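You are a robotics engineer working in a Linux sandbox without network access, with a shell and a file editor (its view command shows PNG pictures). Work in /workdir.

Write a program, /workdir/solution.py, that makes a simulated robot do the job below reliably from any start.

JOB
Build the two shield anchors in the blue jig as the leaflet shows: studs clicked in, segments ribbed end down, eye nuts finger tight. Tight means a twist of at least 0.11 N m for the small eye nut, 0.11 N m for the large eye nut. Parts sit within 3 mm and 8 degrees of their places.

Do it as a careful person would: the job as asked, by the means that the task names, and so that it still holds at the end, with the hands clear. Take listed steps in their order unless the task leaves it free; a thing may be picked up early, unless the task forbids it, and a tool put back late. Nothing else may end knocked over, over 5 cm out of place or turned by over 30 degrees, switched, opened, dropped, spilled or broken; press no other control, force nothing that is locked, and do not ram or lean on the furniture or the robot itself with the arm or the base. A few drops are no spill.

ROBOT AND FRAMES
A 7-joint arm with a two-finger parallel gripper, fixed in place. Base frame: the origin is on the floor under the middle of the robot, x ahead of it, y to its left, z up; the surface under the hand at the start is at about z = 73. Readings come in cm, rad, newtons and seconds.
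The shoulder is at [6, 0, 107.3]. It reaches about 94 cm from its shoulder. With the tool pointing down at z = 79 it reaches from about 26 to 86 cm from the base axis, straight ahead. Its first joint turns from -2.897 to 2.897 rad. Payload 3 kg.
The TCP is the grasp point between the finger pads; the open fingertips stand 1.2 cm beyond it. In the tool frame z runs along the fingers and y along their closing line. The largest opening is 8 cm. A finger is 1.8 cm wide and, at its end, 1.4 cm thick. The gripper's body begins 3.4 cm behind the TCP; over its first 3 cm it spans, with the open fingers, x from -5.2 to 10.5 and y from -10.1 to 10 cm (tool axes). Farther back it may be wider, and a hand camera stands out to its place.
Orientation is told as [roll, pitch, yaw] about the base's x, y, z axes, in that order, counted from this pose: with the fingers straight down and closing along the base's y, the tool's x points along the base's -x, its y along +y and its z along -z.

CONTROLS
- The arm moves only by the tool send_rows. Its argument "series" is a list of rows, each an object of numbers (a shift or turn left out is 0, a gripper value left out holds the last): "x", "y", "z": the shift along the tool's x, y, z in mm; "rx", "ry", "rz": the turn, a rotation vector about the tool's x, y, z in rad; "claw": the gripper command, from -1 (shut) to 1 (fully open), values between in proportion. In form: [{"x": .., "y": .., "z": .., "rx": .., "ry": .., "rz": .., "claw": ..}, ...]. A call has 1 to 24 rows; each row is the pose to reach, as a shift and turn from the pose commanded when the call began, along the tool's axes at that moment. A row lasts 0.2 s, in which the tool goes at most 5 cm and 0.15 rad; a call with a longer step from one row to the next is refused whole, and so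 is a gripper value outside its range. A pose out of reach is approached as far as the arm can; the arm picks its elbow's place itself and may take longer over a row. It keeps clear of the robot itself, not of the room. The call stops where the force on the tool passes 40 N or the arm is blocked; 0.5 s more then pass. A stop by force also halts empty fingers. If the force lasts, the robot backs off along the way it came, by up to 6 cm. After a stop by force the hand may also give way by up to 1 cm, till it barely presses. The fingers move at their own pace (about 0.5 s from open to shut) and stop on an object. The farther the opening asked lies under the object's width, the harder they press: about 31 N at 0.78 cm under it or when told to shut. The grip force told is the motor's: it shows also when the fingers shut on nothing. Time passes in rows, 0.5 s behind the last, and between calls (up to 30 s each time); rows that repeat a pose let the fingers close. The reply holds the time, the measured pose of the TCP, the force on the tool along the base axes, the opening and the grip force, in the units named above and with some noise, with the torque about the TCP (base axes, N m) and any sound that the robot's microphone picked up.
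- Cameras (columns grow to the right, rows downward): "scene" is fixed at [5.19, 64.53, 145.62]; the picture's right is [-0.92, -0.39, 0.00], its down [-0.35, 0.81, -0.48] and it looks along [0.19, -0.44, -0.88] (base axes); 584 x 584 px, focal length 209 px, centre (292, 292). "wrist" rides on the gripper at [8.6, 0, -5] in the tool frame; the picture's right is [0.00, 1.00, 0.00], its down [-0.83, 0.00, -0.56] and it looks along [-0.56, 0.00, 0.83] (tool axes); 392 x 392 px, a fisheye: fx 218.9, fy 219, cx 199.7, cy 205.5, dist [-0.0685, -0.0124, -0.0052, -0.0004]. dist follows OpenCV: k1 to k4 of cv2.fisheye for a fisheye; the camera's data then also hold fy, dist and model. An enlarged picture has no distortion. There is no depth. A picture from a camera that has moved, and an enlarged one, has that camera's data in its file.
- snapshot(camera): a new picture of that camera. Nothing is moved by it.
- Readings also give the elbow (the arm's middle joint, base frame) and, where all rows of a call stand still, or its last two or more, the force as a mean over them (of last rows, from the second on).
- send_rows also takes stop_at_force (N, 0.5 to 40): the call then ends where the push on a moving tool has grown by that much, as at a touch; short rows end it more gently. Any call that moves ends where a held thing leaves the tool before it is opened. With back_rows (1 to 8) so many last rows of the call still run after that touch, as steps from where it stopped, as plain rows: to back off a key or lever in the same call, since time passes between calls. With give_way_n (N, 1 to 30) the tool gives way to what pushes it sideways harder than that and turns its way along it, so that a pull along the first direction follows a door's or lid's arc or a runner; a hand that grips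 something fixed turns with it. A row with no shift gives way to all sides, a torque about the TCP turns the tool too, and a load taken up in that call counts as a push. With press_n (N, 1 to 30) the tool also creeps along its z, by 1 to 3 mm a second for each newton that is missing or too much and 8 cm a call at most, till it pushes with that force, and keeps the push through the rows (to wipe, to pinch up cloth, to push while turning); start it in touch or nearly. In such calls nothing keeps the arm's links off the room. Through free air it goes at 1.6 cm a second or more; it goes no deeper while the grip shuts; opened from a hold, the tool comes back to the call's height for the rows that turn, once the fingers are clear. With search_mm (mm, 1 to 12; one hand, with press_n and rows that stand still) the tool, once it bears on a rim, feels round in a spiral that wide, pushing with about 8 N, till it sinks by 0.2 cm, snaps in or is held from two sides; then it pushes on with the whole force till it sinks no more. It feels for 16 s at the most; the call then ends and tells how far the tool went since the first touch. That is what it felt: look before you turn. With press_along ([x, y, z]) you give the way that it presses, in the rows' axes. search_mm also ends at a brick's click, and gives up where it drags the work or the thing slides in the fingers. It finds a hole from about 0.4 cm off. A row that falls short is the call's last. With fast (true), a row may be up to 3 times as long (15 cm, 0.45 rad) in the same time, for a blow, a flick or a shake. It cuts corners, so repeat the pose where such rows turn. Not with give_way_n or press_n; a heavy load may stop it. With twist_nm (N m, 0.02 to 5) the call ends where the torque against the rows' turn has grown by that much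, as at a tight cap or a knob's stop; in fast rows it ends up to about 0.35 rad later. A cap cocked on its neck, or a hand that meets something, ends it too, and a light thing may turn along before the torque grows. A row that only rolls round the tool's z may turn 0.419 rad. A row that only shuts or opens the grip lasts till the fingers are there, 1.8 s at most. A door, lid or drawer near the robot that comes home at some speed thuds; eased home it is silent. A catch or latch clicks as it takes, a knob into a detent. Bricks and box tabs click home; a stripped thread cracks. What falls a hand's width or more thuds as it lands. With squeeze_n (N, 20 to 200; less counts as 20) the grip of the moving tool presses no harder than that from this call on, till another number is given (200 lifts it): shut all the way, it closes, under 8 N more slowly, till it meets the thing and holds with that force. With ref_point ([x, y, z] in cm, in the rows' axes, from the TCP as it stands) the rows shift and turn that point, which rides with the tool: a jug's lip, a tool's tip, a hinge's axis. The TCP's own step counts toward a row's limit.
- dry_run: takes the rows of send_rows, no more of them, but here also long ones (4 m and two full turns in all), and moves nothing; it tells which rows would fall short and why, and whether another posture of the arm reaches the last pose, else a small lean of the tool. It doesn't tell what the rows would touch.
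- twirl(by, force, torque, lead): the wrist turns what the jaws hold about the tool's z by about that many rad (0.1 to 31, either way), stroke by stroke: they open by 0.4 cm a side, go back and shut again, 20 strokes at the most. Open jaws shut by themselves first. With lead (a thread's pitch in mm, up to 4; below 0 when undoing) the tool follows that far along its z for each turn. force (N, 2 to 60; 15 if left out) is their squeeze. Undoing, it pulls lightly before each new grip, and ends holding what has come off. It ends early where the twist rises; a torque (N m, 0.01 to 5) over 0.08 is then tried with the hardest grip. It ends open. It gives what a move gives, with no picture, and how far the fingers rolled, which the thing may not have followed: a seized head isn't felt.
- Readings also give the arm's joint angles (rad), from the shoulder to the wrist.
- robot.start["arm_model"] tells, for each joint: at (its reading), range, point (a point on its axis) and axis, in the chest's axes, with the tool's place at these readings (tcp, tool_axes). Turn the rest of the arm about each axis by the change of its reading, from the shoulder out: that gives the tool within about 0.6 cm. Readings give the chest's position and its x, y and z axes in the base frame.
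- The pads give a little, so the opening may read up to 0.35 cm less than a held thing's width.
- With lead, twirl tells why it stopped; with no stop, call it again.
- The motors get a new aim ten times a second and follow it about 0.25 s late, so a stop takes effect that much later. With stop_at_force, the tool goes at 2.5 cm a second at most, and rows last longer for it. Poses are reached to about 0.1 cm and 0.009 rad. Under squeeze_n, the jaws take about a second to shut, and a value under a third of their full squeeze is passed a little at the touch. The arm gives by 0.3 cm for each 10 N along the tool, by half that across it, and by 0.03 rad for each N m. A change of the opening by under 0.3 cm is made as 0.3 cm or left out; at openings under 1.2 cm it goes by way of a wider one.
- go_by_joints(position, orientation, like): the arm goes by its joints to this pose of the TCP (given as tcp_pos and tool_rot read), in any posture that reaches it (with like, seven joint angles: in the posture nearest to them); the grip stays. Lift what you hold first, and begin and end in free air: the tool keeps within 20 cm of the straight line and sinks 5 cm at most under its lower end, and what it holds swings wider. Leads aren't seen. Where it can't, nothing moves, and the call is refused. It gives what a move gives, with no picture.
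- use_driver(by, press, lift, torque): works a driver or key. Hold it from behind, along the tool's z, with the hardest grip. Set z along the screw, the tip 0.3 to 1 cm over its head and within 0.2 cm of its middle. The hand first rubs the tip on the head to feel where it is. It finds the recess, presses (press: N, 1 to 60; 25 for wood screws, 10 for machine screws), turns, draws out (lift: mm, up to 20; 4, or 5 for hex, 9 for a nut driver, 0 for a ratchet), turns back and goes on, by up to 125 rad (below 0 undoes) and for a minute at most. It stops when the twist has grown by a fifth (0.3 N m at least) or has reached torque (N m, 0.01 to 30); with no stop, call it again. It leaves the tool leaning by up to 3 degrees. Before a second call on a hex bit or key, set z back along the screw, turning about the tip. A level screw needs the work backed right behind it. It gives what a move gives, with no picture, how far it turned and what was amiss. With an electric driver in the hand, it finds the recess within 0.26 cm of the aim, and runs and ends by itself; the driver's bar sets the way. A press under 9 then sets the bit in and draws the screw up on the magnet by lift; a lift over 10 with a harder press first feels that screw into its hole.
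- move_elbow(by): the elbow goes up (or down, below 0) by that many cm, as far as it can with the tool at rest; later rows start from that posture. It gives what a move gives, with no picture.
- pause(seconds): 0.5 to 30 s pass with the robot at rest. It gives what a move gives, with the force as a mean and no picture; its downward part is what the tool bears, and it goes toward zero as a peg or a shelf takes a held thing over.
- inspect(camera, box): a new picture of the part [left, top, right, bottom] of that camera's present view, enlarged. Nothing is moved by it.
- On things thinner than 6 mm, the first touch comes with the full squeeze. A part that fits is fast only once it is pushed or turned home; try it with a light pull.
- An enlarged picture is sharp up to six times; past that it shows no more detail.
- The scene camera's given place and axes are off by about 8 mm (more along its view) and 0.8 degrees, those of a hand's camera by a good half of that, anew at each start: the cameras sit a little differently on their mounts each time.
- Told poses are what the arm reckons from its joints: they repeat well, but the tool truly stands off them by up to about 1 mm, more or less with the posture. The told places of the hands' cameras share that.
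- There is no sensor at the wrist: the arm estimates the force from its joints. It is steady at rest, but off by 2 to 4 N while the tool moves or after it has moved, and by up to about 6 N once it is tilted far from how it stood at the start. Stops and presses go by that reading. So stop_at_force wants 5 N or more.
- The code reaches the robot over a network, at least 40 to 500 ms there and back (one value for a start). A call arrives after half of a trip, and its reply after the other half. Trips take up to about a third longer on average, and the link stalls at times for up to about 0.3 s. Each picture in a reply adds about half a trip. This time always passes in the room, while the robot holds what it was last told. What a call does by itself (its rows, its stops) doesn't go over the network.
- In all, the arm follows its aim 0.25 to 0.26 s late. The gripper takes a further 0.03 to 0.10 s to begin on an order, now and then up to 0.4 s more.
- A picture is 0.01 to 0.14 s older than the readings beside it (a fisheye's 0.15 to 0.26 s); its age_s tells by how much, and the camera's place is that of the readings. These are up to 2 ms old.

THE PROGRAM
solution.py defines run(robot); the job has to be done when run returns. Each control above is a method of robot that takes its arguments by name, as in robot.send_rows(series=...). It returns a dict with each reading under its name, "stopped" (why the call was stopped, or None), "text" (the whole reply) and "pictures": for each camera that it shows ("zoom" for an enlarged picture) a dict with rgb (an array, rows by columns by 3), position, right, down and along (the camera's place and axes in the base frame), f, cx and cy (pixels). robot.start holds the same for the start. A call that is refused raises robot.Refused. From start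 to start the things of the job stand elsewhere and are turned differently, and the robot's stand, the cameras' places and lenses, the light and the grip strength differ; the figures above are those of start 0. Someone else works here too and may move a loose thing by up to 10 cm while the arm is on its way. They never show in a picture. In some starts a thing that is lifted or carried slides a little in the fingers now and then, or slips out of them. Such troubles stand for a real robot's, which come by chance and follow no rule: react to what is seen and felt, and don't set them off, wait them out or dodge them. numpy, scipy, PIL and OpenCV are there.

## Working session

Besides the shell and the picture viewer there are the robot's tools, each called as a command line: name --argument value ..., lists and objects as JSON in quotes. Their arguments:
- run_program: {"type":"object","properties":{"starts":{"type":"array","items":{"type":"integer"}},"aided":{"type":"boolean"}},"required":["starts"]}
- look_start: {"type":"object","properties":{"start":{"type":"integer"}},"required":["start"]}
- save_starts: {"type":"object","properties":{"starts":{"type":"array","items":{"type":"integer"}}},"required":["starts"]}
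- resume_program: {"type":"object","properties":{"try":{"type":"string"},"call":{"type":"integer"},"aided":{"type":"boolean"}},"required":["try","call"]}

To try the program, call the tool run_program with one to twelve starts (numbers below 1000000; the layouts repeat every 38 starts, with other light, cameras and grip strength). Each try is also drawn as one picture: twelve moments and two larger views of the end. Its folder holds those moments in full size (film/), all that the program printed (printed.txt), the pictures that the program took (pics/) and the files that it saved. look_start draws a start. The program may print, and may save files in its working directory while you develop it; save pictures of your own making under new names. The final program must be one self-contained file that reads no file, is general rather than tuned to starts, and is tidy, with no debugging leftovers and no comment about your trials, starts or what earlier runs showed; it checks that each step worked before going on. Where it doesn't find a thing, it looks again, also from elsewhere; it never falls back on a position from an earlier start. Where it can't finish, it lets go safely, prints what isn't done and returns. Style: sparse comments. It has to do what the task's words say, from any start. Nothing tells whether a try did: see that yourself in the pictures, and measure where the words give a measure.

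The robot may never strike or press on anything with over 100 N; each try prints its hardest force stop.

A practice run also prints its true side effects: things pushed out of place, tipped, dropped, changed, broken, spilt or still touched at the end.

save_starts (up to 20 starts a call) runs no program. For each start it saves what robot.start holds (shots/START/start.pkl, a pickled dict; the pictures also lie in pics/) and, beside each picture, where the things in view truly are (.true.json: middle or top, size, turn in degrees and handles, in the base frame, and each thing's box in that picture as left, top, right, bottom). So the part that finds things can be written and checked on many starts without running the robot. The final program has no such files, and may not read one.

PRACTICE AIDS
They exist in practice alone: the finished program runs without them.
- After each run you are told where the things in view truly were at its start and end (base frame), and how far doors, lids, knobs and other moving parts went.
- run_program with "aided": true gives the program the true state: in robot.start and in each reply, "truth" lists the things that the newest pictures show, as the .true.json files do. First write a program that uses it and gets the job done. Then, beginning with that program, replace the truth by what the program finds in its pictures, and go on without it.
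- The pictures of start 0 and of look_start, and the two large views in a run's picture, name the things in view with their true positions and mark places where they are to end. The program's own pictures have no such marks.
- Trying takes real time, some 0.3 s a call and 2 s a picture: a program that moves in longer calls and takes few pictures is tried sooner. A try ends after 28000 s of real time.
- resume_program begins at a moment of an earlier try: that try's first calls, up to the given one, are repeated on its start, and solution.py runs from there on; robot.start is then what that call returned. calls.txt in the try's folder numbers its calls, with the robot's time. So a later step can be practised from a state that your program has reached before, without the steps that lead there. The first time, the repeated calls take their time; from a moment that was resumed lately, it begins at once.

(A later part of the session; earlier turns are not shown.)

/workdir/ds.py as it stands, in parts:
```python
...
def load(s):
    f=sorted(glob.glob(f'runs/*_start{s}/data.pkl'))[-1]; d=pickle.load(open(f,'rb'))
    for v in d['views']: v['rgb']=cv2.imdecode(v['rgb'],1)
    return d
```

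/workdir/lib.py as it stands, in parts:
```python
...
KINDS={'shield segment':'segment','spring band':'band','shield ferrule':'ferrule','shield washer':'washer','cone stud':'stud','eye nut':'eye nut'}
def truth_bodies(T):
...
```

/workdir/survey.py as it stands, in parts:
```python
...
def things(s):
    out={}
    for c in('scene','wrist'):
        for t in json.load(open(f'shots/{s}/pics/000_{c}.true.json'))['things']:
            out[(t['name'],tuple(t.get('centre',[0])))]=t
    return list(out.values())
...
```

```bash
cd /workdir && cat src/e_arm.py src/f_find.py src/xdev.py
```

```text
# ---------------------------------------------------------------- the robot

class Arm:
    def __init__(self, robot):
        self.robot, self.kin = robot, Kinematics(robot.start)
        self.read(robot.start)
        self.aim = self.tool
        self.lens = Picture(robot.start["pictures"]["wrist"])
        self.told_mount, self.looks = self.tool.inv() @ self.lens.told, 1
        self.mount = Pose()

    def read(self, reply):
        self.reply = reply
        self.tool = Pose(reply["tcp_pos"], Rotation.from_euler("xyz", reply["tool_rot"]).as_matrix() @ TOOL_DOWN)
        self.q = np.array(reply["joint angles"])
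        self.opening = reply["gripper_width"]
        self.force = np.array(reply["wrist_force"])
        return reply

    @property
    def camera(self):
        return self.told_mount @ self.mount

    def rows(self, poses, opening=None, **options):
        """Sends the poses as rows; false if the tool was stopped or fell short."""
        series = []
        for pose in poses:
            step = self.aim.inv() @ pose
            series.append(dict(zip(("x", "y", "z", "rx", "ry", "rz"), map(float, [*10 * step.p, *rotvec(step.R)]))))
            if opening is not None:
                series[-1]["claw"] = float(np.clip(opening / 4 - 1, -1, 1))
        reply = self.read(self.robot.send_rows(series=series, **options))
        done = not reply["stopped"] and "out of reach" not in reply["text"]
        self.aim = poses[-1] if done and "press_n" not in options else self.tool
        return done

    def move(self, goal, speed=15.0, **options):
        while True:
            turn = norm(rotvec(goal.R @ self.aim.R.T))
            count = int(max(norm(goal.p - self.aim.p) / (0.2 * speed), turn / 0.13)) + 1
            done = self.rows([self.aim.toward(goal, (k + 1) / count) for k in range(min(count, 24))], **options)
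            if count <= 24 or not done:
                return done

    def trim(self):
        """Takes the present lag behind the commanded pose as lasting, as it does on a way that goes on."""
        self.aim = self.tool

    def grip(self, opening, **options):
        return self.rows([self.aim], opening, **options)

    def swing(self, goal, q):
        angles = Rotation.from_matrix(goal.R @ TOOL_DOWN).as_euler("xyz")
        reply = self.read(self.robot.go_by_joints(position=goal.p.tolist(), orientation=angles.tolist(),
                                                  like=q.tolist()))
        self.aim = self.tool if reply["stopped"] else goal
        return not reply["stopped"]

    def viewpoint(self, target, distance, R, above=0.0):
        """The tool pose with axes R whose camera sees the target that angle above its middle."""
        return Pose(target - R @ self.camera(distance * rot(above * EX) @ EZ), R)

    def look(self, centre, radius):
        self.lens.pose = self.tool @ self.camera
        across = turn_onto(EZ, centre - self.lens.pose.p)
        pixels = self.lens.pixels(centre + radius * heading(np.arange(8) * np.pi / 4) @ across.T)
        middle = np.clip((pixels.min(0) + pixels.max(0)) / 2, 35, self.lens.size - 35)
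        half = np.clip(np.ptp(pixels, axis=0).max() / 2, 33, min(*middle, *self.lens.size - middle))
        reply = self.robot.inspect(camera="wrist", box=[*map(float, middle - half), *map(float, middle + half)])
        picture = Picture(reply["pictures"]["zoom"], self.mount)
        self.looks += 1
        self.told_mount = self.told_mount.toward(self.tool.inv() @ picture.told, 1 / self.looks)
        picture.fingers = Body(Hand(self.opening), picture.told @ self.told_mount.inv())
        return picture


# ---------------------------------------------------------------- finding things

def floor_grid(frame, xs, ys, step):
    x, y = np.meshgrid(np.arange(*xs, step), np.arange(*ys, step))
    return frame(np.dstack([x, y, 0 * x]))


def best_rectangle(mask, step, half, yaws, allowed):
    """The score, cell and yaw of the rectangle that stands out best in a map."""
    reach = int((norm(half) + 4) / step)
    u, v = np.meshgrid(*[np.arange(-reach, reach + 1) * step] * 2)
    found = []
    for yaw in yaws:
        beyond = np.maximum(np.abs(u * np.cos(yaw) + v * np.sin(yaw)) - half[0],
                            np.abs(v * np.cos(yaw) - u * np.sin(yaw)) - half[1])
        inside, around = beyond < 0, (beyond >= 0) & (beyond < 3)
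        scores = cv2.filter2D(np.float32(mask), -1, inside / inside.sum() - around / around.sum()) * allowed
        found.append((scores.max(), np.unravel_index(scores.argmax(), scores.shape), yaw))
    return max(found)


def spot_jig(pictures, kin):
    """The jig's rough pose from its blue plate, with y pointing away from the robot."""
    cells = floor_grid(Pose((TABLE_Z + 1.5) * EZ), (-40, 100), (-90, 90), 0.5)
    found = []
    for picture in pictures:
        rgb = picture.sample(np.float32(picture.rgb), picture.pixels(cells)) + 4
        blue = np.clip(4 * np.log(rgb[..., 2] / rgb[..., 0]) - 1, 0, 1) * picture.shows(cells)
        score, cell, yaw = best_rectangle(blue, 0.5, (10.5, 3.8), np.arange(36) * 5 * DEG,
                                          np.abs(kin.radius(cells) - 58) < 28)
        if score > 0.15:
            points = cells[blue > min(0.5, blue.max() / 2)]
            points = points[np.all(np.abs(Pose(cells[cell], rot(yaw * EZ)).local(points)) < (18, 7, 1), 1)]
            middle, sides, angle = cv2.minAreaRect(np.float32([cells[cell], *points])[:, :2].copy())
            yaw = (angle + 90 * (sides[0] < sides[1])) * DEG
            yaw += np.pi * (np.sin(kin.bearing(middle) - yaw) < 0)
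            found.append(Body(JIG, Pose((*middle, TABLE_Z), rot(yaw * EZ)), score))
    return best_of(found) if found else None


def find_boards(frame, pictures):
    cells = floor_grid(frame, BENCH_X, BENCH_Y, 0.5)
    warmth = np.ma.median(np.ma.array([p.sample(p.tones, p.pixels(cells))[..., 1:].sum(-1) for p in pictures],
                                      mask=[~p.shows(cells) for p in pictures]), axis=0)
    wood = np.clip(4 * (warmth - np.ma.median(warmth)) - 0.5, 0, 1).filled(0)
    boards = []
    for shape, side in zip(BOARDS, (-1, 1)):
        _, cell, yaw = best_rectangle(wood, 0.5, (11.5, 11), np.arange(-45, 45, 3) * DEG,
                                      frame.local(cells)[..., 0] * side > 0)
        guesses = [Body(shape, Pose(cells[cell], frame.R @ rot((yaw + (quarter + fine) * DEG) * EZ)))
                   for quarter in (0, 90, 180, 270) for fine in (-4, -2, 0, 2, 4)]
        views = [p for p in pictures if p.shows(cells[cell], -100)]
        boards.append(search(guesses, views, grid((2.4, 2.4, 0), 0.3), (1, 1, 0.05, 0.002, 0.002, 0.05), keep=2))
    return boards


def find_leaflet(frame, pictures):
    guesses = [Body(LEAFLET, frame @ Pose((0, 22, 0.7), rot(yaw * DEG * EZ) @ rot(60 * DEG * EX)))
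               for yaw in range(-21, 22, 3)]
    return search(guesses, pictures, grid((20, 10, 0), 0.5) @ frame.R.T, (1, 1, 0.2, 0.02, 0.01, 0.05), axes=frame.R)


def find_chest(frame, pictures):
    guess = Body(CHEST, frame @ Pose((BENCH_X[0] - 2, 0, 21)))
    return search([guess], pictures, grid((5, 8, 5), 0.5) @ frame.R.T, (1, 1, 1, 0.002, 0.002, 0.01))


def home_places(board, shape):
    """Where a part stands in its holder."""
    places = {"stud": [(7.5, 8, BOARD_TOP)], "washer": [(7, 0, BOARD_TOP + 0.8)],
              "segment": [(x, 8.1 - shape.middle[0], BOARD_TOP) for x in SLOTS_X]}
    return [board.pose @ Pose(p, rot(90 * DEG * EZ)) for p in places.get(shape.kind, [])]


def rests(shape, usual):
    """The poses in which a part can lie on level ground, its middle over the origin."""
    upright = (0 * EX, 1)
    ways = {"stud": ([], [(92.5 * EX, 36), upright]),
            "segment": ([(0 * EX, 12)], [(-90 * EY, 36), (88 * EY, 36)]),
            "band": ([upright], [(90 * EX, 18), (30 * EX, 8)]),
            "ferrule": ([upright], [(180 * EX, 1), (90 * EX, 18), (30 * EX, 8)]),
            "washer": ([upright], [(25 * EX, 8)]),
            "eye nut": ([(106 * EX, 20)], [(0 * EX, 12)])}[shape.kind][not usual]
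    for tilt, count in ways:
        for k in range(count):
            R = rot(2 * np.pi * k / count * EZ) @ rot(tilt * DEG)
            yield Pose((*-(R @ shape.middle)[:2], -(shape.points @ R[2]).min()), R)


def rest_variants(body):
    """The body, and the ways in which it may be propped up on an edge."""
    if body.shape.kind in ("stud", "segment"):
        if body.pose.z[2] > 0.9:
            return [body.turned(a * DEG * EZ) for a in ((0, -12, 12) if body.shape.kind == "segment" else (0,))]
        return [body.turned(a * DEG * unit(np.cross(body.pose.z, EZ))) for a in (0, -9, 9, -18, 18)]
    tilt = (14 if body.shape.kind == "eye nut" else 22) * DEG
    return [body] + [body.turned(tilt * heading(a)) for a in np.arange(8) * np.pi / 4]


def rest_spread(body):
    standing = body.shape.kind in ("stud", "segment") and body.pose.z[2] > 0.99
    return (0.4, 0.4, 0.06, 0.012, 0.012, 0.3) if standing else (0.4, 0.4, 0.2, 0.15, 0.15, 0.2)


def sightings(shape, usual, pictures, cells, count):
    """Rough poses on the ground cells at which the pictures suggest the part."""
    poses = list(rests(shape, usual))
    votes, seen = np.zeros((len(poses), len(cells))), np.full((len(poses), len(cells)), 20.0)
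    for picture in pictures:
        shown = np.flatnonzero(picture.shows(cells, -10))
        if len(shown):
            centre = cells[shown].mean(0)
            for k, pose in enumerate(poses):
                points, tangents = thin(*shape.edges(pose.local(picture.pose.p - centre)), 50)
                more = picture.votes(pose(points) + centre, tangents @ pose.R.T, cells[shown] - centre, 0.2)
                votes[k, shown] += more[0]
                seen[k, shown] += more[1]
    scores = votes / seen
    for _ in range(count * bool(poses)):
        k, cell = np.unravel_index(scores.argmax(), scores.shape)
        yield Body(shape, poses[k].shifted(cells[cell]), scores[k, cell])
        alike = [norm(rotvec(pose.R @ poses[k].R.T)) < 1.6 for pose in poses]
        scores[np.ix_(alike, norm(cells - cells[cell]) < 2)] = 0

# ---- development harness
import pickle,time,os,sys
np.set_printoptions(precision=3,suppress=True,linewidth=200)
DEBUG={'n':0,'truth':None,'k':0}
def log(*a):
    with open('log.txt','a') as f: print(f"[{DEBUG['n']}]",*a,file=f)
class Dev:
    def __init__(s,robot):
        s.r=robot; s.start=robot.start; s.Refused=robot.Refused; DEBUG['truth']=robot.start.get('truth')
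    def __getattr__(s,name):
        def f(**a):
            DEBUG['n']+=1
            r=getattr(s.r,name)(**a)
            if r.get('truth'): DEBUG['truth']=r['truth']
            if name not in('inspect','snapshot'):
                with open('texts.txt','a') as o:
                    b={k:v for k,v in a.items() if k!='series'}
                    if 'series' in a: b['rows']=len(a['series']); b['last']={k:round(v,3) for k,v in a['series'][-1].items()}
                    print('#',DEBUG['n'],name,b,'\n'+r['text'],file=o)
            return r
        return f
def draw(p,bodies,edges=False,others=(),z=1,text=''):
    im=cv2.resize(p.rgb[...,::-1].copy(),None,fx=z,fy=z,interpolation=cv2.INTER_CUBIC)
    if edges: im[p.gaps.min(0)==0]=(255,0,0)
    for b in bodies:
        P,T=p.outline(b,[o for o in others if o is not b])
        for u in np.round((p.pixels(P[p.shows(P)])+.5)*z-.5).astype(int): im[u[1],u[0]]=(0,255,0)
    im=im[::-1,::-1].copy(); cv2.putText(im,text,(3,14),0,.45,(0,255,255),1); return im
def dump(tag,p,bodies,others=()):
    os.makedirs('d',exist_ok=True); DEBUG['k']+=1
    cv2.imwrite(f"d/{DEBUG['n']:04d}_{DEBUG['k']:03d}_{tag}.png",draw(p,bodies,others=others,text=f"{DEBUG['n']} {tag} "+' '.join('%.2f'%b.score for b in bodies[:3])))
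KINDS={'shield segment':'segment','spring band':'band','shield ferrule':'ferrule','shield washer':'washer','cone stud':'stud','eye nut':'eye nut'}
def truth_bodies(T):
    out=[]
    for t in T:
        sz,_,k=t['name'].partition(' ')
        if k not in KINDS: continue
        s=PARTS[SIZES.index(sz)][KINDS[k]]
        R=rot(t['yaw']*DEG*EZ)@rot(t['tilt']*DEG*EX)
        if s.kind=='segment': R=R@rot(np.pi/2*EZ)
        out.append(Body(s,Pose(np.array(t['centre'])-R@s.middle,R)))
    return out
def brief(r):
    skip=('t:','tcp_pos','tool_rot','wrist_force','moment','gripper_width','grip_force','joint','elbow','chest')
    return f"p{np.array(r['tcp_pos'])} F{np.round(r['wrist_force'],1)} M{np.round(r['moment'],2)} w{r['gripper_width']} g{r['grip_force']} | "+' / '.join(l for l in r['text'].split('\n') if l and not l.startswith(skip))
```

```bash
cd /workdir && cat src/x2.py src/y.py off.py survey.py t4.py t3.py t5.py mont.py
```

```text
def coarse_jig(pics,kin):
    c=.5; xs=np.arange(-40,100,c); ys=np.arange(-90,90,c); X,Y=np.meshgrid(xs,ys); P=np.dstack([X,Y,0*X+74.5]); best=(-9,)
    for d in pics:
        im=cv2.remap(d.rgb.astype('f4'),d.pixels(P).astype('f4'),None,cv2.INTER_LINEAR)+4
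        blue=np.clip((np.log(im[...,2]/im[...,0])-.25)*4,0,1).astype('f4')
        u,v=np.meshgrid(*[np.arange(-15,15.1,c)]*2)
        for yaw in np.arange(0,180,5)*DEG:
            a=abs(u*np.cos(yaw)+v*np.sin(yaw));b=abs(-u*np.sin(yaw)+v*np.cos(yaw))
            inn=(a<10.5)&(b<3.8); out=(a<13.5)&(b<6.8)&~inn
            s=cv2.filter2D(blue,-1,inn/inn.sum()-out/out.sum())*(abs(kin.radius(P)-58)<28)
            i=np.unravel_index(s.argmax(),s.shape)
            if s[i]>best[0]: best=(s[i],P[i],yaw,P[blue>.5])
    s,p,yaw,Q=best
    Q=Q[np.all(abs(Pose(p,rot(yaw*EZ)).local(Q))<[18,7,9],1)]
    c,wh,a=cv2.minAreaRect(Q[:,:2].astype('f4')); p=np.array([*c,73]); yaw=(a+90*(wh[0]<wh[1]))*DEG
    if np.sin(kin.bearing(p)-yaw)<0: yaw-=np.pi
    return Pose([*p[:2],73],rot(yaw*EZ))
class X:
    def __init__(s,robot,state=None):
        robot=Dev(robot)
        if state:
            d=pickle.load(open(state,'rb')); robot.start={**d['start'],**{k:v for k,v in robot.start.items() if k!='pictures'}}
        s.a=a=Arm(robot); s.robot=robot
        if state:
            a.mount=Pose(*d['mount']); a.told_mount=Pose(*d['tm']); a.looks=50; s.jig=Body(JIG,Pose(*d['jig'])); DEBUG['n']=d['n']; s.v=d['v']
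        else: s.v={}; s.cal()
    def save(s,name):
        a=s.a; a.read(s.robot.pause(seconds=.5)); t=lambda x:(x.p,x.R)
        pickle.dump(dict(start=s.robot.start,mount=t(a.mount),tm=t(a.told_mount),jig=t(s.jig.pose),n=DEBUG['n'],v=s.v),open(name+'.pkl','wb')); print('saved',name,DEBUG['n'])
    def go(s,poses):
        q,c=s.a.kin.postures(poses); k=np.argmin(c+.25*np.arange(len(c)))
        try: return np.isfinite(c[k]) and s.a.swing(poses[k],q[k])
        except s.robot.Refused:
            Q=np.linspace(s.a.q,q[k],5); p,R,_,_=s.a.kin.forward(Q); print('refused',Q[0],Q[-1],p.round())
            for i in (1,2,3): s.a.swing(Pose([*p[i,:2],max(p[i,2],102)],R[i]),Q[i])
            return s.a.swing(poses[k],q[k])
    def cal(s):
        a=s.a
        J=coarse_jig([Picture(p) for p in s.robot.start['pictures'].values()],a.kin); b=a.kin.bearing(J.p)
        s.go([a.viewpoint(J([0,0,3]),36,tool_axes(b,l*DEG)) for l in(-15,-5,5)])
        J=coarse_jig([a.look(J([0,0,2]),16)],a.kin); fp=[];jp=[]
        for w in (3,8):
            a.grip(w)
            for sg in(-1,1): fp.append((a.look(a.tool([0,sg*(w/2+.5),0]),1.8),a.opening))
        for dy,l,d,off in((0,-25,24,0),(0,15,26,10),(70,-10,24,0),(-70,-10,24,0),(150,-25,26,0),(0,0,18,0)):
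            if s.go([a.viewpoint(J([0,0,5]),d,tool_axes(b+dy*DEG,(l+e)*DEG),off*DEG) for e in (0,10,20)]):
                for sg in(-1,1): jp.append(a.look(J([sg*7.5,0,2.5]),5.5))
        for p,w in fp: p.fingers.pose=p.told@a.told_mount.inv()
        a.mount,s.jig=calibrate(Body(JIG,J),jp,fp); print('jig',s.jig.pose.p,s.jig.score)
    def truth(s,name=None,near=None):
        T=s.robot.snapshot(camera='scene')['truth']
        T=[t for t in T if name is None or all(w in t['name'] for w in name.split())]
        if near is not None: T.sort(key=lambda t:norm(np.array(t['centre'])-near))
        return T
    def tell(s,name,near=None):
        t=s.truth(name,s.a.tool.p if near is None else near)[:1]
        for t in t: print('  truth',t['name'],s.jig.pose.local(t['centre']).round(2)[:2],t['yaw'],t['tilt'],t['foot_top_z'])
    def up(s,z=104):
        a=s.a
        if a.tool.p[2]<z-.5: a.move(Pose([*a.aim.p[:2],z],a.aim.R))
    def over(s,pose,z=104):
        s.up(z); assert s.go([Pose([*pose.p[:2],max(z,pose.p[2])],pose.R)])
    def down(s,g):
        a=s.a; a.move(g.shifted(1.2*EZ),8); e=a.tool.p-a.aim.p; a.trim(); a.move(g,4); log('  err',e.round(2),(a.tool.p-g.p).round(2),rotvec(a.tool.R@g.R.T))
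    def pick(s,body,grasp,w,spread,squeeze=200,others=()):
        a=s.a; g=grasp(body); s.over(g); pics=[]
        for h in (13,4.5):
            a.move(grasp(body).shifted(h*EZ),opening=8); pics.append(a.look(body.middle,body.shape.reach+.5))
            b0=body; body=fit(body,pics,spread,others)
        for p in pics: dump('pick',p,[body],others)
        print('pick',body.shape.name,body.middle,round(body.score,2))
        g=grasp(body); a.move(g.shifted(3.2*EZ),opening=w); s.down(g)
        a.grip(0,squeeze_n=squeeze); log(' ',brief(a.reply)); held=a.tool.inv()@body.pose
        a.move(a.aim.shifted(3*EZ),4); s.up()
        return s.inhand(body.shape,held)
    def inhand(s,shape,held,others=()):
        a=s.a; b=Body(shape,a.tool@held); p=a.look(b.middle,shape.reach+.3); T=p.fingers.pose; b=Body(shape,T@held)
        f=fit(b,[p],[.05,.08,.03,.015,.015,.03],others,axes=T.R)
        if f.score<.5: f=best_of([f,search([Body(shape,b.pose.turned(rot(T.R[:,1]*r*DEG),T.p)) for r in range(-20,21,10)],[p],grid((1,0,1),.15)@T.R.T,[.3,.1,.3,.05,.1,.1],axes=T.R)])
        dump('held',p,[f],others); h=T.inv()@f.pose
        log('  inhand',h(shape.middle),'d',h(shape.middle)-held(shape.middle),rotvec(h.R@held.R.T),round(f.score,2)); return h
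def run(robot):
    x=X(robot,'../018_start1/over.pkl'); a=x.a; J=x.jig.pose; size=1
    def roll(by,dz=0,step=.4,**o):
        n=int(abs(by)/step)+1; return a.rows([a.aim@Pose([0,0,dz*(k+1)/n],rot(by*(k+1)/n*EZ)) for k in range(n)],**o)
    def tr(): t=x.truth('large nut')[0]; return t['yaw'],t['tilt'],t['foot_top_z'][0]
    def watch(n=5): print([(x.robot.pause(seconds=1),tr())[1] for k in range(n)])
    watch(2); a.move(a.aim.shifted(4*EZ)); watch(); a.move(a.aim.shifted(-3.8*EZ),stop_at_force=6)
    a.grip(0,squeeze_n=20); a.move(a.aim.shifted(1*EZ),stop_at_force=8); print(brief(a.reply),tr())
    a.grip(4); watch(); a.move(a.aim.shifted(4*EZ)); watch()
from lib import *
import json,glob
from mont import mont
def pic(run,n,mount):
    f=glob.glob(f'runs/{run}/pics/{n:03d}_zoom.json')[0]; d=json.load(open(f)); d['rgb']=cv2.imread(f[:-4]+'png')[...,::-1].copy(); return Picture(d,mount)
def show(ims,cols=4,size=None): cv2.imwrite('tmp/a.png',mont(ims,cols,size))
from ds import load
def old(s):
    d=load(s); m,J,M=[Pose(*x) for x in pickle.load(open('tmp/cal2.pkl','rb'))[s]]; P={}
    for v in d['views']:
        p=Picture(v,m); p.fingers=Body(Hand(v['w']),p.told@M.inv()); P.setdefault(v['tag'],[]).append(p)
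    return P,J,truth_bodies(d['truth'])
def plane(p,F,xr,yr,ppc,tick=5):
    X,Y=np.meshgrid(np.arange(xr[0],xr[1],1/ppc),np.arange(yr[1],yr[0],-1/ppc)); im=p.sample(p.rgb[...,::-1].copy(),p.pixels(F(np.dstack([X,Y,0*X]))))
    for x in np.arange(np.ceil(xr[0]/tick)*tick,xr[1],tick): c=int((x-xr[0])*ppc); im[::6,c]=(0,255,0); cv2.putText(im,'%g'%x,(c,10),0,.35,(0,255,255))
    for y in np.arange(np.floor(yr[1]/tick)*tick,yr[0],-tick): c=int((yr[1]-y)*ppc); im[c,::6]=(0,255,0); cv2.putText(im,'%g'%y,(0,c),0,.35,(0,255,255))
    return im
import json,pickle,numpy as np
ab={'shield segment':'seg','spring band':'band','shield ferrule':'fer','shield washer':'wash','cone stud':'stud','eye nut':'nut','shield parts board':'board'}
def things(s):
    out={}
    for c in('scene','wrist'):
        for t in json.load(open(f'shots/{s}/pics/000_{c}.true.json'))['things']:
            out[(t['name'],tuple(t.get('centre',[0])))]=t
    return list(out.values())
if __name__=='__main__':
  for s in range(38):
    d=pickle.load(open(f'shots/{s}/start.pkl','rb'))
    T=things(s)
    print(s,len(T),'tcp',d['tcp_pos'],d['tool_rot'],'cam',d['pictures']['scene']['position'],d['pictures']['scene']['f'],d['chest position'])
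    if s<5:
      for t in T:
        print('   ',t['name'],t['centre'],t['size'],t['yaw'],t['tilt'],t['foot_top_z'])
from off import *
for s in map(int,sys.argv[1:]):
    P,J,T=old(s); pics=P['survey']; t=time.time()
    boards=find_boards(J,pics); leaf=find_leaflet(J,P['leaf']); fixed=[Body(JIG,J),*boards,leaf]
    print(s,[(J.local(b.pose.p).round(1),round(b.score,2)) for b in fixed[1:]],round(time.time()-t,1))
    cells=floor_grid(J,BENCH_X,BENCH_Y,.35).reshape(-1,3)
    for b in boards: cells[b.distance(cells+.4*EZ)<0,2]+=.9
    def rep(tag,b,b0=None):
        v=[p for p in pics if p.shows(b.middle,0)]; c=[c for c in (p.colour(b,fixed) for p in v) if c]
        tr=min(T,key=lambda t:norm(t.middle-b.middle)); ok=tr.shape is b.shape and norm(tr.middle-b.middle)<.6
        print('  ',tag,b.shape.name,'%.2f %.2f'%(b0.score if b0 else 0,b.score),len(v),np.median(c,0).round(2) if c else '','OK' if ok else '--',tr.shape.name if not ok else '',round(norm(tr.middle-b.middle),2)); return ok
    known=[]
    for size,bd in enumerate(boards):
        for S in PARTS[size].values():
            for h in home_places(bd,S):
                b=Body(S,h); v=[p for p in pics if p.shows(b.middle,-40)]
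                b=search([b],v,grid((.3,.3,0),.1),rest_spread(b),fixed)
                if rep('home',b): known.append(b)
    for p in pics: p.blank(fixed+known+[p.fingers])
    print(round(time.time()-t,1))
    for S in [PARTS[1]['segment']]+[PARTS[z][k] for z in(0,1) for k in('band','ferrule','eye nut')]:
        for b0 in sightings(S,True,pics,cells,7 if S.kind=='segment' else 3):
            v=[p for p in pics if p.shows(b0.middle,-20)]
            rep('free',search(rest_variants(b0),v,grid((.45,.45,.3*(S.kind!='segment')),.15),rest_spread(b0),fixed,keep=2),b0)
    print(round(time.time()-t,1))
from off import *
from ds import load
out={}
for s in (0,1,2,8):
    d=load(s); vs=d['views']; ms=[Pose(*v['tcp']).inv()@Picture(v).told for v in vs]
    M=Pose(np.mean([m.p for m in ms],0),Rotation.from_matrix([m.R for m in ms]).mean().as_matrix())
    jp=[Picture(v) for v in vs if v['tag']=='cal']; fp=[]
    for v in vs:
        if v['tag']=='fing':
            p=Picture(v); p.fingers=Body(Hand(30),p.told@M.inv()); fp.append((p,v['w']))
    m,j=calibrate(Body(JIG,Pose(*d['J'])),jp,fp); out[s]=[(x.p,x.R) for x in(m,j.pose,M)]; print(s,j.pose.p,j.score)
pickle.dump(out,open('tmp/cal2.pkl','wb'))
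from off import *
for s in map(int,sys.argv[1:]):
    P,J,T=old(s); pics=P['survey']; m=Pose(*pickle.load(open('tmp/cal2.pkl','rb'))[s][0]); print(s,m.p,rotvec(m.R))
    A=[];B=[]
    for p in pics:
        for t in T:
            if t.shape.kind in('band','ferrule','washer') and p.shows(t.middle,30):
                b=search([t],[p],grid((.6,.6,0),.1),[.3,.3,.001,.001,.001,.001])
                if b.score>.55:
                    C=p.fingers.pose@Pose(*pickle.load(open('tmp/cal2.pkl','rb'))[s][2])@m
                    u=unit(C.local(t.middle)); v=unit(C.local(b.middle)); A.append(u); B.append(v-u)
    A=np.array(A);B=np.array(B)
    X=np.zeros((len(A),2,4)); X[:,0,0]=X[:,1,1]=1; X[:,:,2]=A[:,:2]; X[:,0,3]=-A[:,1]; X[:,1,3]=A[:,0]
    c=np.linalg.lstsq(X.reshape(-1,4),B[:,:2].ravel(),rcond=None)[0]; print(len(A),'shift,scale,roll mrad',c*1000,'res',(X@c-B[:,:2]).std()*1000)
import sys,cv2,numpy as np
def mont(ims,cols,size=None):
    ims=[cv2.imread(i) if isinstance(i,str) else i for i in ims]
    if size: ims=[cv2.resize(i,(size,int(size*i.shape[0]/i.shape[1])),interpolation=cv2.INTER_AREA if size<i.shape[1] else cv2.INTER_CUBIC) for i in ims]
    h=max(i.shape[0] for i in ims);w=max(i.shape[1] for i in ims)
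    rows=(len(ims)+cols-1)//cols
    o=np.zeros((rows*h,cols*w,3),np.uint8)
    for k,i in enumerate(ims): o[k//cols*h:k//cols*h+i.shape[0],k%cols*w:k%cols*w+i.shape[1]]=i
    return o
if __name__=='__main__':
    cv2.imwrite(sys.argv[1],mont(sys.argv[4:],int(sys.argv[2]),int(sys.argv[3])))
```

View /workdir/start0/pics/000_scene.png

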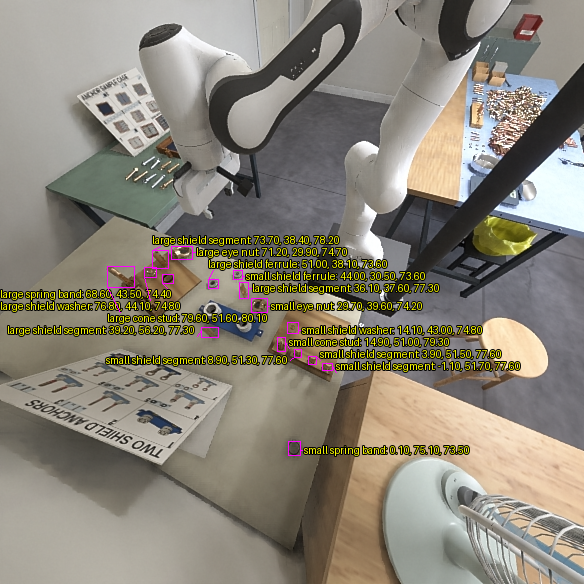

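View /workdir/start0/pics/000_wrist.png

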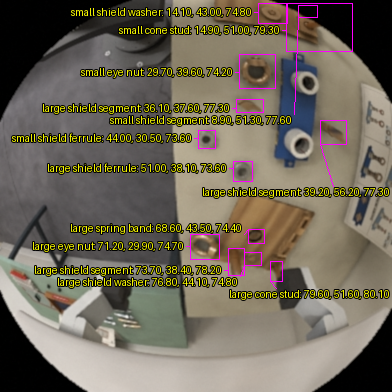

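```bash
cd /workdir && cat src/x1.py ds.py; ls runs tmp; python - <<'E'
from off import *
from survey import things
JJ=pickle.load(open('tmp/JJ.pkl','rb')); print(type(JJ), JJ[0] if not isinstance(JJ,dict) else JJ[0])
for s in range(38):
    T=things(s); print(s,len(truth_bodies(T)),[t['name'] for t in T if t['name'].partition(' ')[2] not in KINDS])
print(things(0)[0])
E
```

```text
import pickle,time
CAM=Pose([8.6,.1,-5.03],np.array([[0,1,0],[-.8266,0,-.5629],[-.5629,0,.8266]]).T)
def pix(d,P,pose=None):
    pose=pose or Pose(d['position'],np.array([d['right'],d['down'],d['along']]).T)
    X=pose.local(P)
    if 'dist' in d:
        th=np.arctan2(norm(X[...,:2]),X[...,2]); th=np.minimum(th,1.4)
        u=unit(X[...,:2])*(th*(1+sum(k*th**(2*i+2) for i,k in enumerate(d['dist']))))[...,None]
    else: u=X[...,:2]/np.maximum(X[...,2:],1e-3)
    return u*d['f']+[d['cx']-.5,d['cy']-.5]
def coarse_jig(pics,kin):
    c=.5; xs=np.arange(-40,100,c); ys=np.arange(-90,90,c); X,Y=np.meshgrid(xs,ys); P=np.dstack([X,Y,0*X+74.5]); best=(-9,)
    for d in pics:
        im=cv2.remap(d['rgb'].astype('f4'),pix(d,P).astype('f4'),None,cv2.INTER_LINEAR)+4
        blue=np.clip((np.log(im[...,2]/im[...,0])-.25)*4,0,1).astype('f4')
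        u,v=np.meshgrid(*[np.arange(-15,15.1,c)]*2)
        for yaw in np.arange(0,180,5)*DEG:
            a=abs(u*np.cos(yaw)+v*np.sin(yaw));b=abs(-u*np.sin(yaw)+v*np.cos(yaw))
            inn=(a<10.5)&(b<3.8); out=(a<13.5)&(b<6.8)&~inn
            s=cv2.filter2D(blue,-1,inn/inn.sum()-out/out.sum())*(abs(kin.radius(P)-58)<28)
            i=np.unravel_index(s.argmax(),s.shape)
            if s[i]>best[0]: best=(s[i],P[i],yaw,P[blue>.5])
    s,p,yaw,Q=best
    Q=Q[np.all(abs(Pose(p,rot(yaw*EZ)).local(Q))<[18,7,9],1)]
    c,wh,a=cv2.minAreaRect(Q[:,:2].astype('f4')); p=np.array([*c,73]); yaw=(a+90*(wh[0]<wh[1]))*DEG
    if np.sin(kin.bearing(p)-yaw)<0: yaw-=np.pi
    return Pose([*p[:2],73],rot(yaw*EZ)),s,yaw
def run(robot):
    t0=time.time()
    kin=Kinematics(robot.start); S={'st':robot.start}; out=[]; lens=robot.start['pictures']['wrist']
    def tool(): return Pose(S['st']['tcp_pos'],Rotation.from_euler('xyz',S['st']['tool_rot']).as_matrix()@TOOL_DOWN)
    def keep(tag,r):
        p=dict(list(r['pictures'].values())[0]); p['tag']=tag; t=tool(); p['tcp']=(t.p,t.R); p['q']=S['st']['joint angles']; p['w']=S['st']['gripper_width']; out.append(p); return p
    log=[]
    def go(poses):
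        q,c=kin.postures(poses); k=np.argmin(c+.25*np.arange(len(c)))
        if not np.isfinite(c[k]): return False
        x=poses[k]; t1=S['st']['t']
        try: S['st']=robot.go_by_joints(position=x.p.tolist(),orientation=Rotation.from_matrix(x.R@TOOL_DOWN).as_euler('xyz').tolist(),like=q[k].tolist())
        except robot.Refused as e: print('refused',e); return False
        log.append((S['st']['t']-t1,tool().p-x.p,rotvec(tool().R@x.R.T),np.array(S['st']['joint angles'])-q[k],q[k],S['st']['stopped']))
        return True
    def zoom(tag,P):
        u=pix(lens,np.array(P),tool()@CAM); lo=np.maximum(u.min(0),0);hi=np.minimum(u.max(0),392)
        try: p=keep(tag,robot.inspect(camera='wrist',box=[*map(float,lo),*map(float,hi)])); p['box']=(lo,hi); return p
        except robot.Refused as e: print('refused',e,lo,hi)
    def ball(c,r): return np.array(c)+r*np.r_[np.eye(3),-np.eye(3)]@(tool()@CAM).R.T
    def vp(tg,d,yaw,lean,off=0):
        R=tool_axes(yaw,lean); return Pose(tg-R@(CAM.p+CAM.R@rot(-off*EX)@EZ*d),R)
    J,s,yaw=coarse_jig(robot.start['pictures'].values(),kin)
    b=kin.bearing(J.p)
    go([vp(J([0,0,3]),36,b,l*DEG) for l in(-15,-5,5)])
    J,s2,yaw=coarse_jig([zoom('jig0',ball(J([0,0,2]),16))],kin)
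    print('jig',J.p,round(yaw/DEG),round(s,2),round(s2,2))
    for w in (8,3):
        S['st']=robot.send_rows(series=[{'claw':w/4-1}])
        for sg in(-1,1): zoom('fing',ball(tool()([0,sg*(w/2+.5),0]),1.8))
    S['st']=robot.send_rows(series=[{'claw':1}])
    for dy,l,d,off in((0,-25,24,0),(0,15,26,-10),(70,-10,24,0),(-70,-10,24,0),(150,-25,26,0),(0,0,18,0)):
        if go([vp(J([0,0,5]),d,b+dy*DEG,(l+e)*DEG,off*DEG) for e in (0,10,20)]):
            for sg in(-1,1): zoom('cal',ball(J([sg*7.5,0,2.5]),5.5))
    for vx in(-30,-10,10,30):
        c=J([vx,-8,42]); a=kin.bearing(c); c[:2]=kin.shoulder[:2]+heading(a)[:2]*np.clip(kin.radius(c),35,60)
        R=tool_axes(a,-10*DEG)
        if go([Pose(c-R@CAM.p,R)]):
            keep('fish',robot.snapshot(camera='wrist'))
            for tx in (-37.5,-12.5,12.5,37.5):
                if abs(tx-vx)<30:
                    for ty in(-14,14): zoom('survey',J([[tx+i*14,ty+j*15,2] for i,j in((1,0),(-1,0),(0,1),(0,-1))]))
    truth=robot.start['truth']
    if go([vp(J([0,25,15]),50,yaw+np.pi/2,25*DEG)]):
        zoom('leaf',ball(J([0,25,15]),28)); keep('fishleaf',robot.snapshot(camera='wrist'))
    r=robot.snapshot(camera='scene')
    for p in out: p['rgb']=cv2.imencode('.png',p['rgb'])[1]
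    pickle.dump(dict(views=out,truth=truth,truth2=r['truth'],J=(J.p,J.R),log=log),open('data.pkl','wb'))
    print('real',round(time.time()-t0))
import glob,pickle,cv2
def load(s):
    f=sorted(glob.glob(f'runs/*_start{s}/data.pkl'))[-1]; d=pickle.load(open(f,'rb'))
    for v in d['views']: v['rgb']=cv2.imdecode(v['rgb'],1)
    return d
runs:
003_start0
004_start0
005_start0
006_start0
007_start0
007_start1
007_start2
007_start8
008_start1
009_start1
010_start1
011_start1
012_start1
013_start1
014_start1
015_start1
016_start1
017_start1
018_start1
019_start1
020_start1

tmp:
1.png
2.png
3.png
4.png
JJ.pkl
a.png
b.png
cal.pkl
cal2.pkl
<class 'dict'> (array([36.75, 48.75, 73.  ]), array([[1., 0., 0.],
       [0., 1., 0.],
       [0., 0., 1.]]))
0 16 []
1 16 []
2 16 []
3 16 []
4 16 []
5 16 []
6 16 []
7 16 []
8 16 []
9 16 []
10 16 []
11 16 []
12 16 []
13 16 []
14 16 []
15 16 []
16 16 []
17 16 []
18 16 []
19 16 []
20 16 []
21 16 []
22 16 []
23 16 []
24 16 []
25 16 []
26 16 []
27 16 []
28 16 []
29 15 ['large shield parts board']
30 16 []
31 16 []
32 16 []
33 14 ['large shield parts board']
34 16 []
35 16 []
36 16 []
37 16 []
{'name': 'small shield segment', 'centre': [-1.1, 51.7, 77.6], 'size': [2.6, 1.0, 7.4], 'yaw': -2.0, 'tilt': 0, 'foot_top_z': [73.9, 81.3]}
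```

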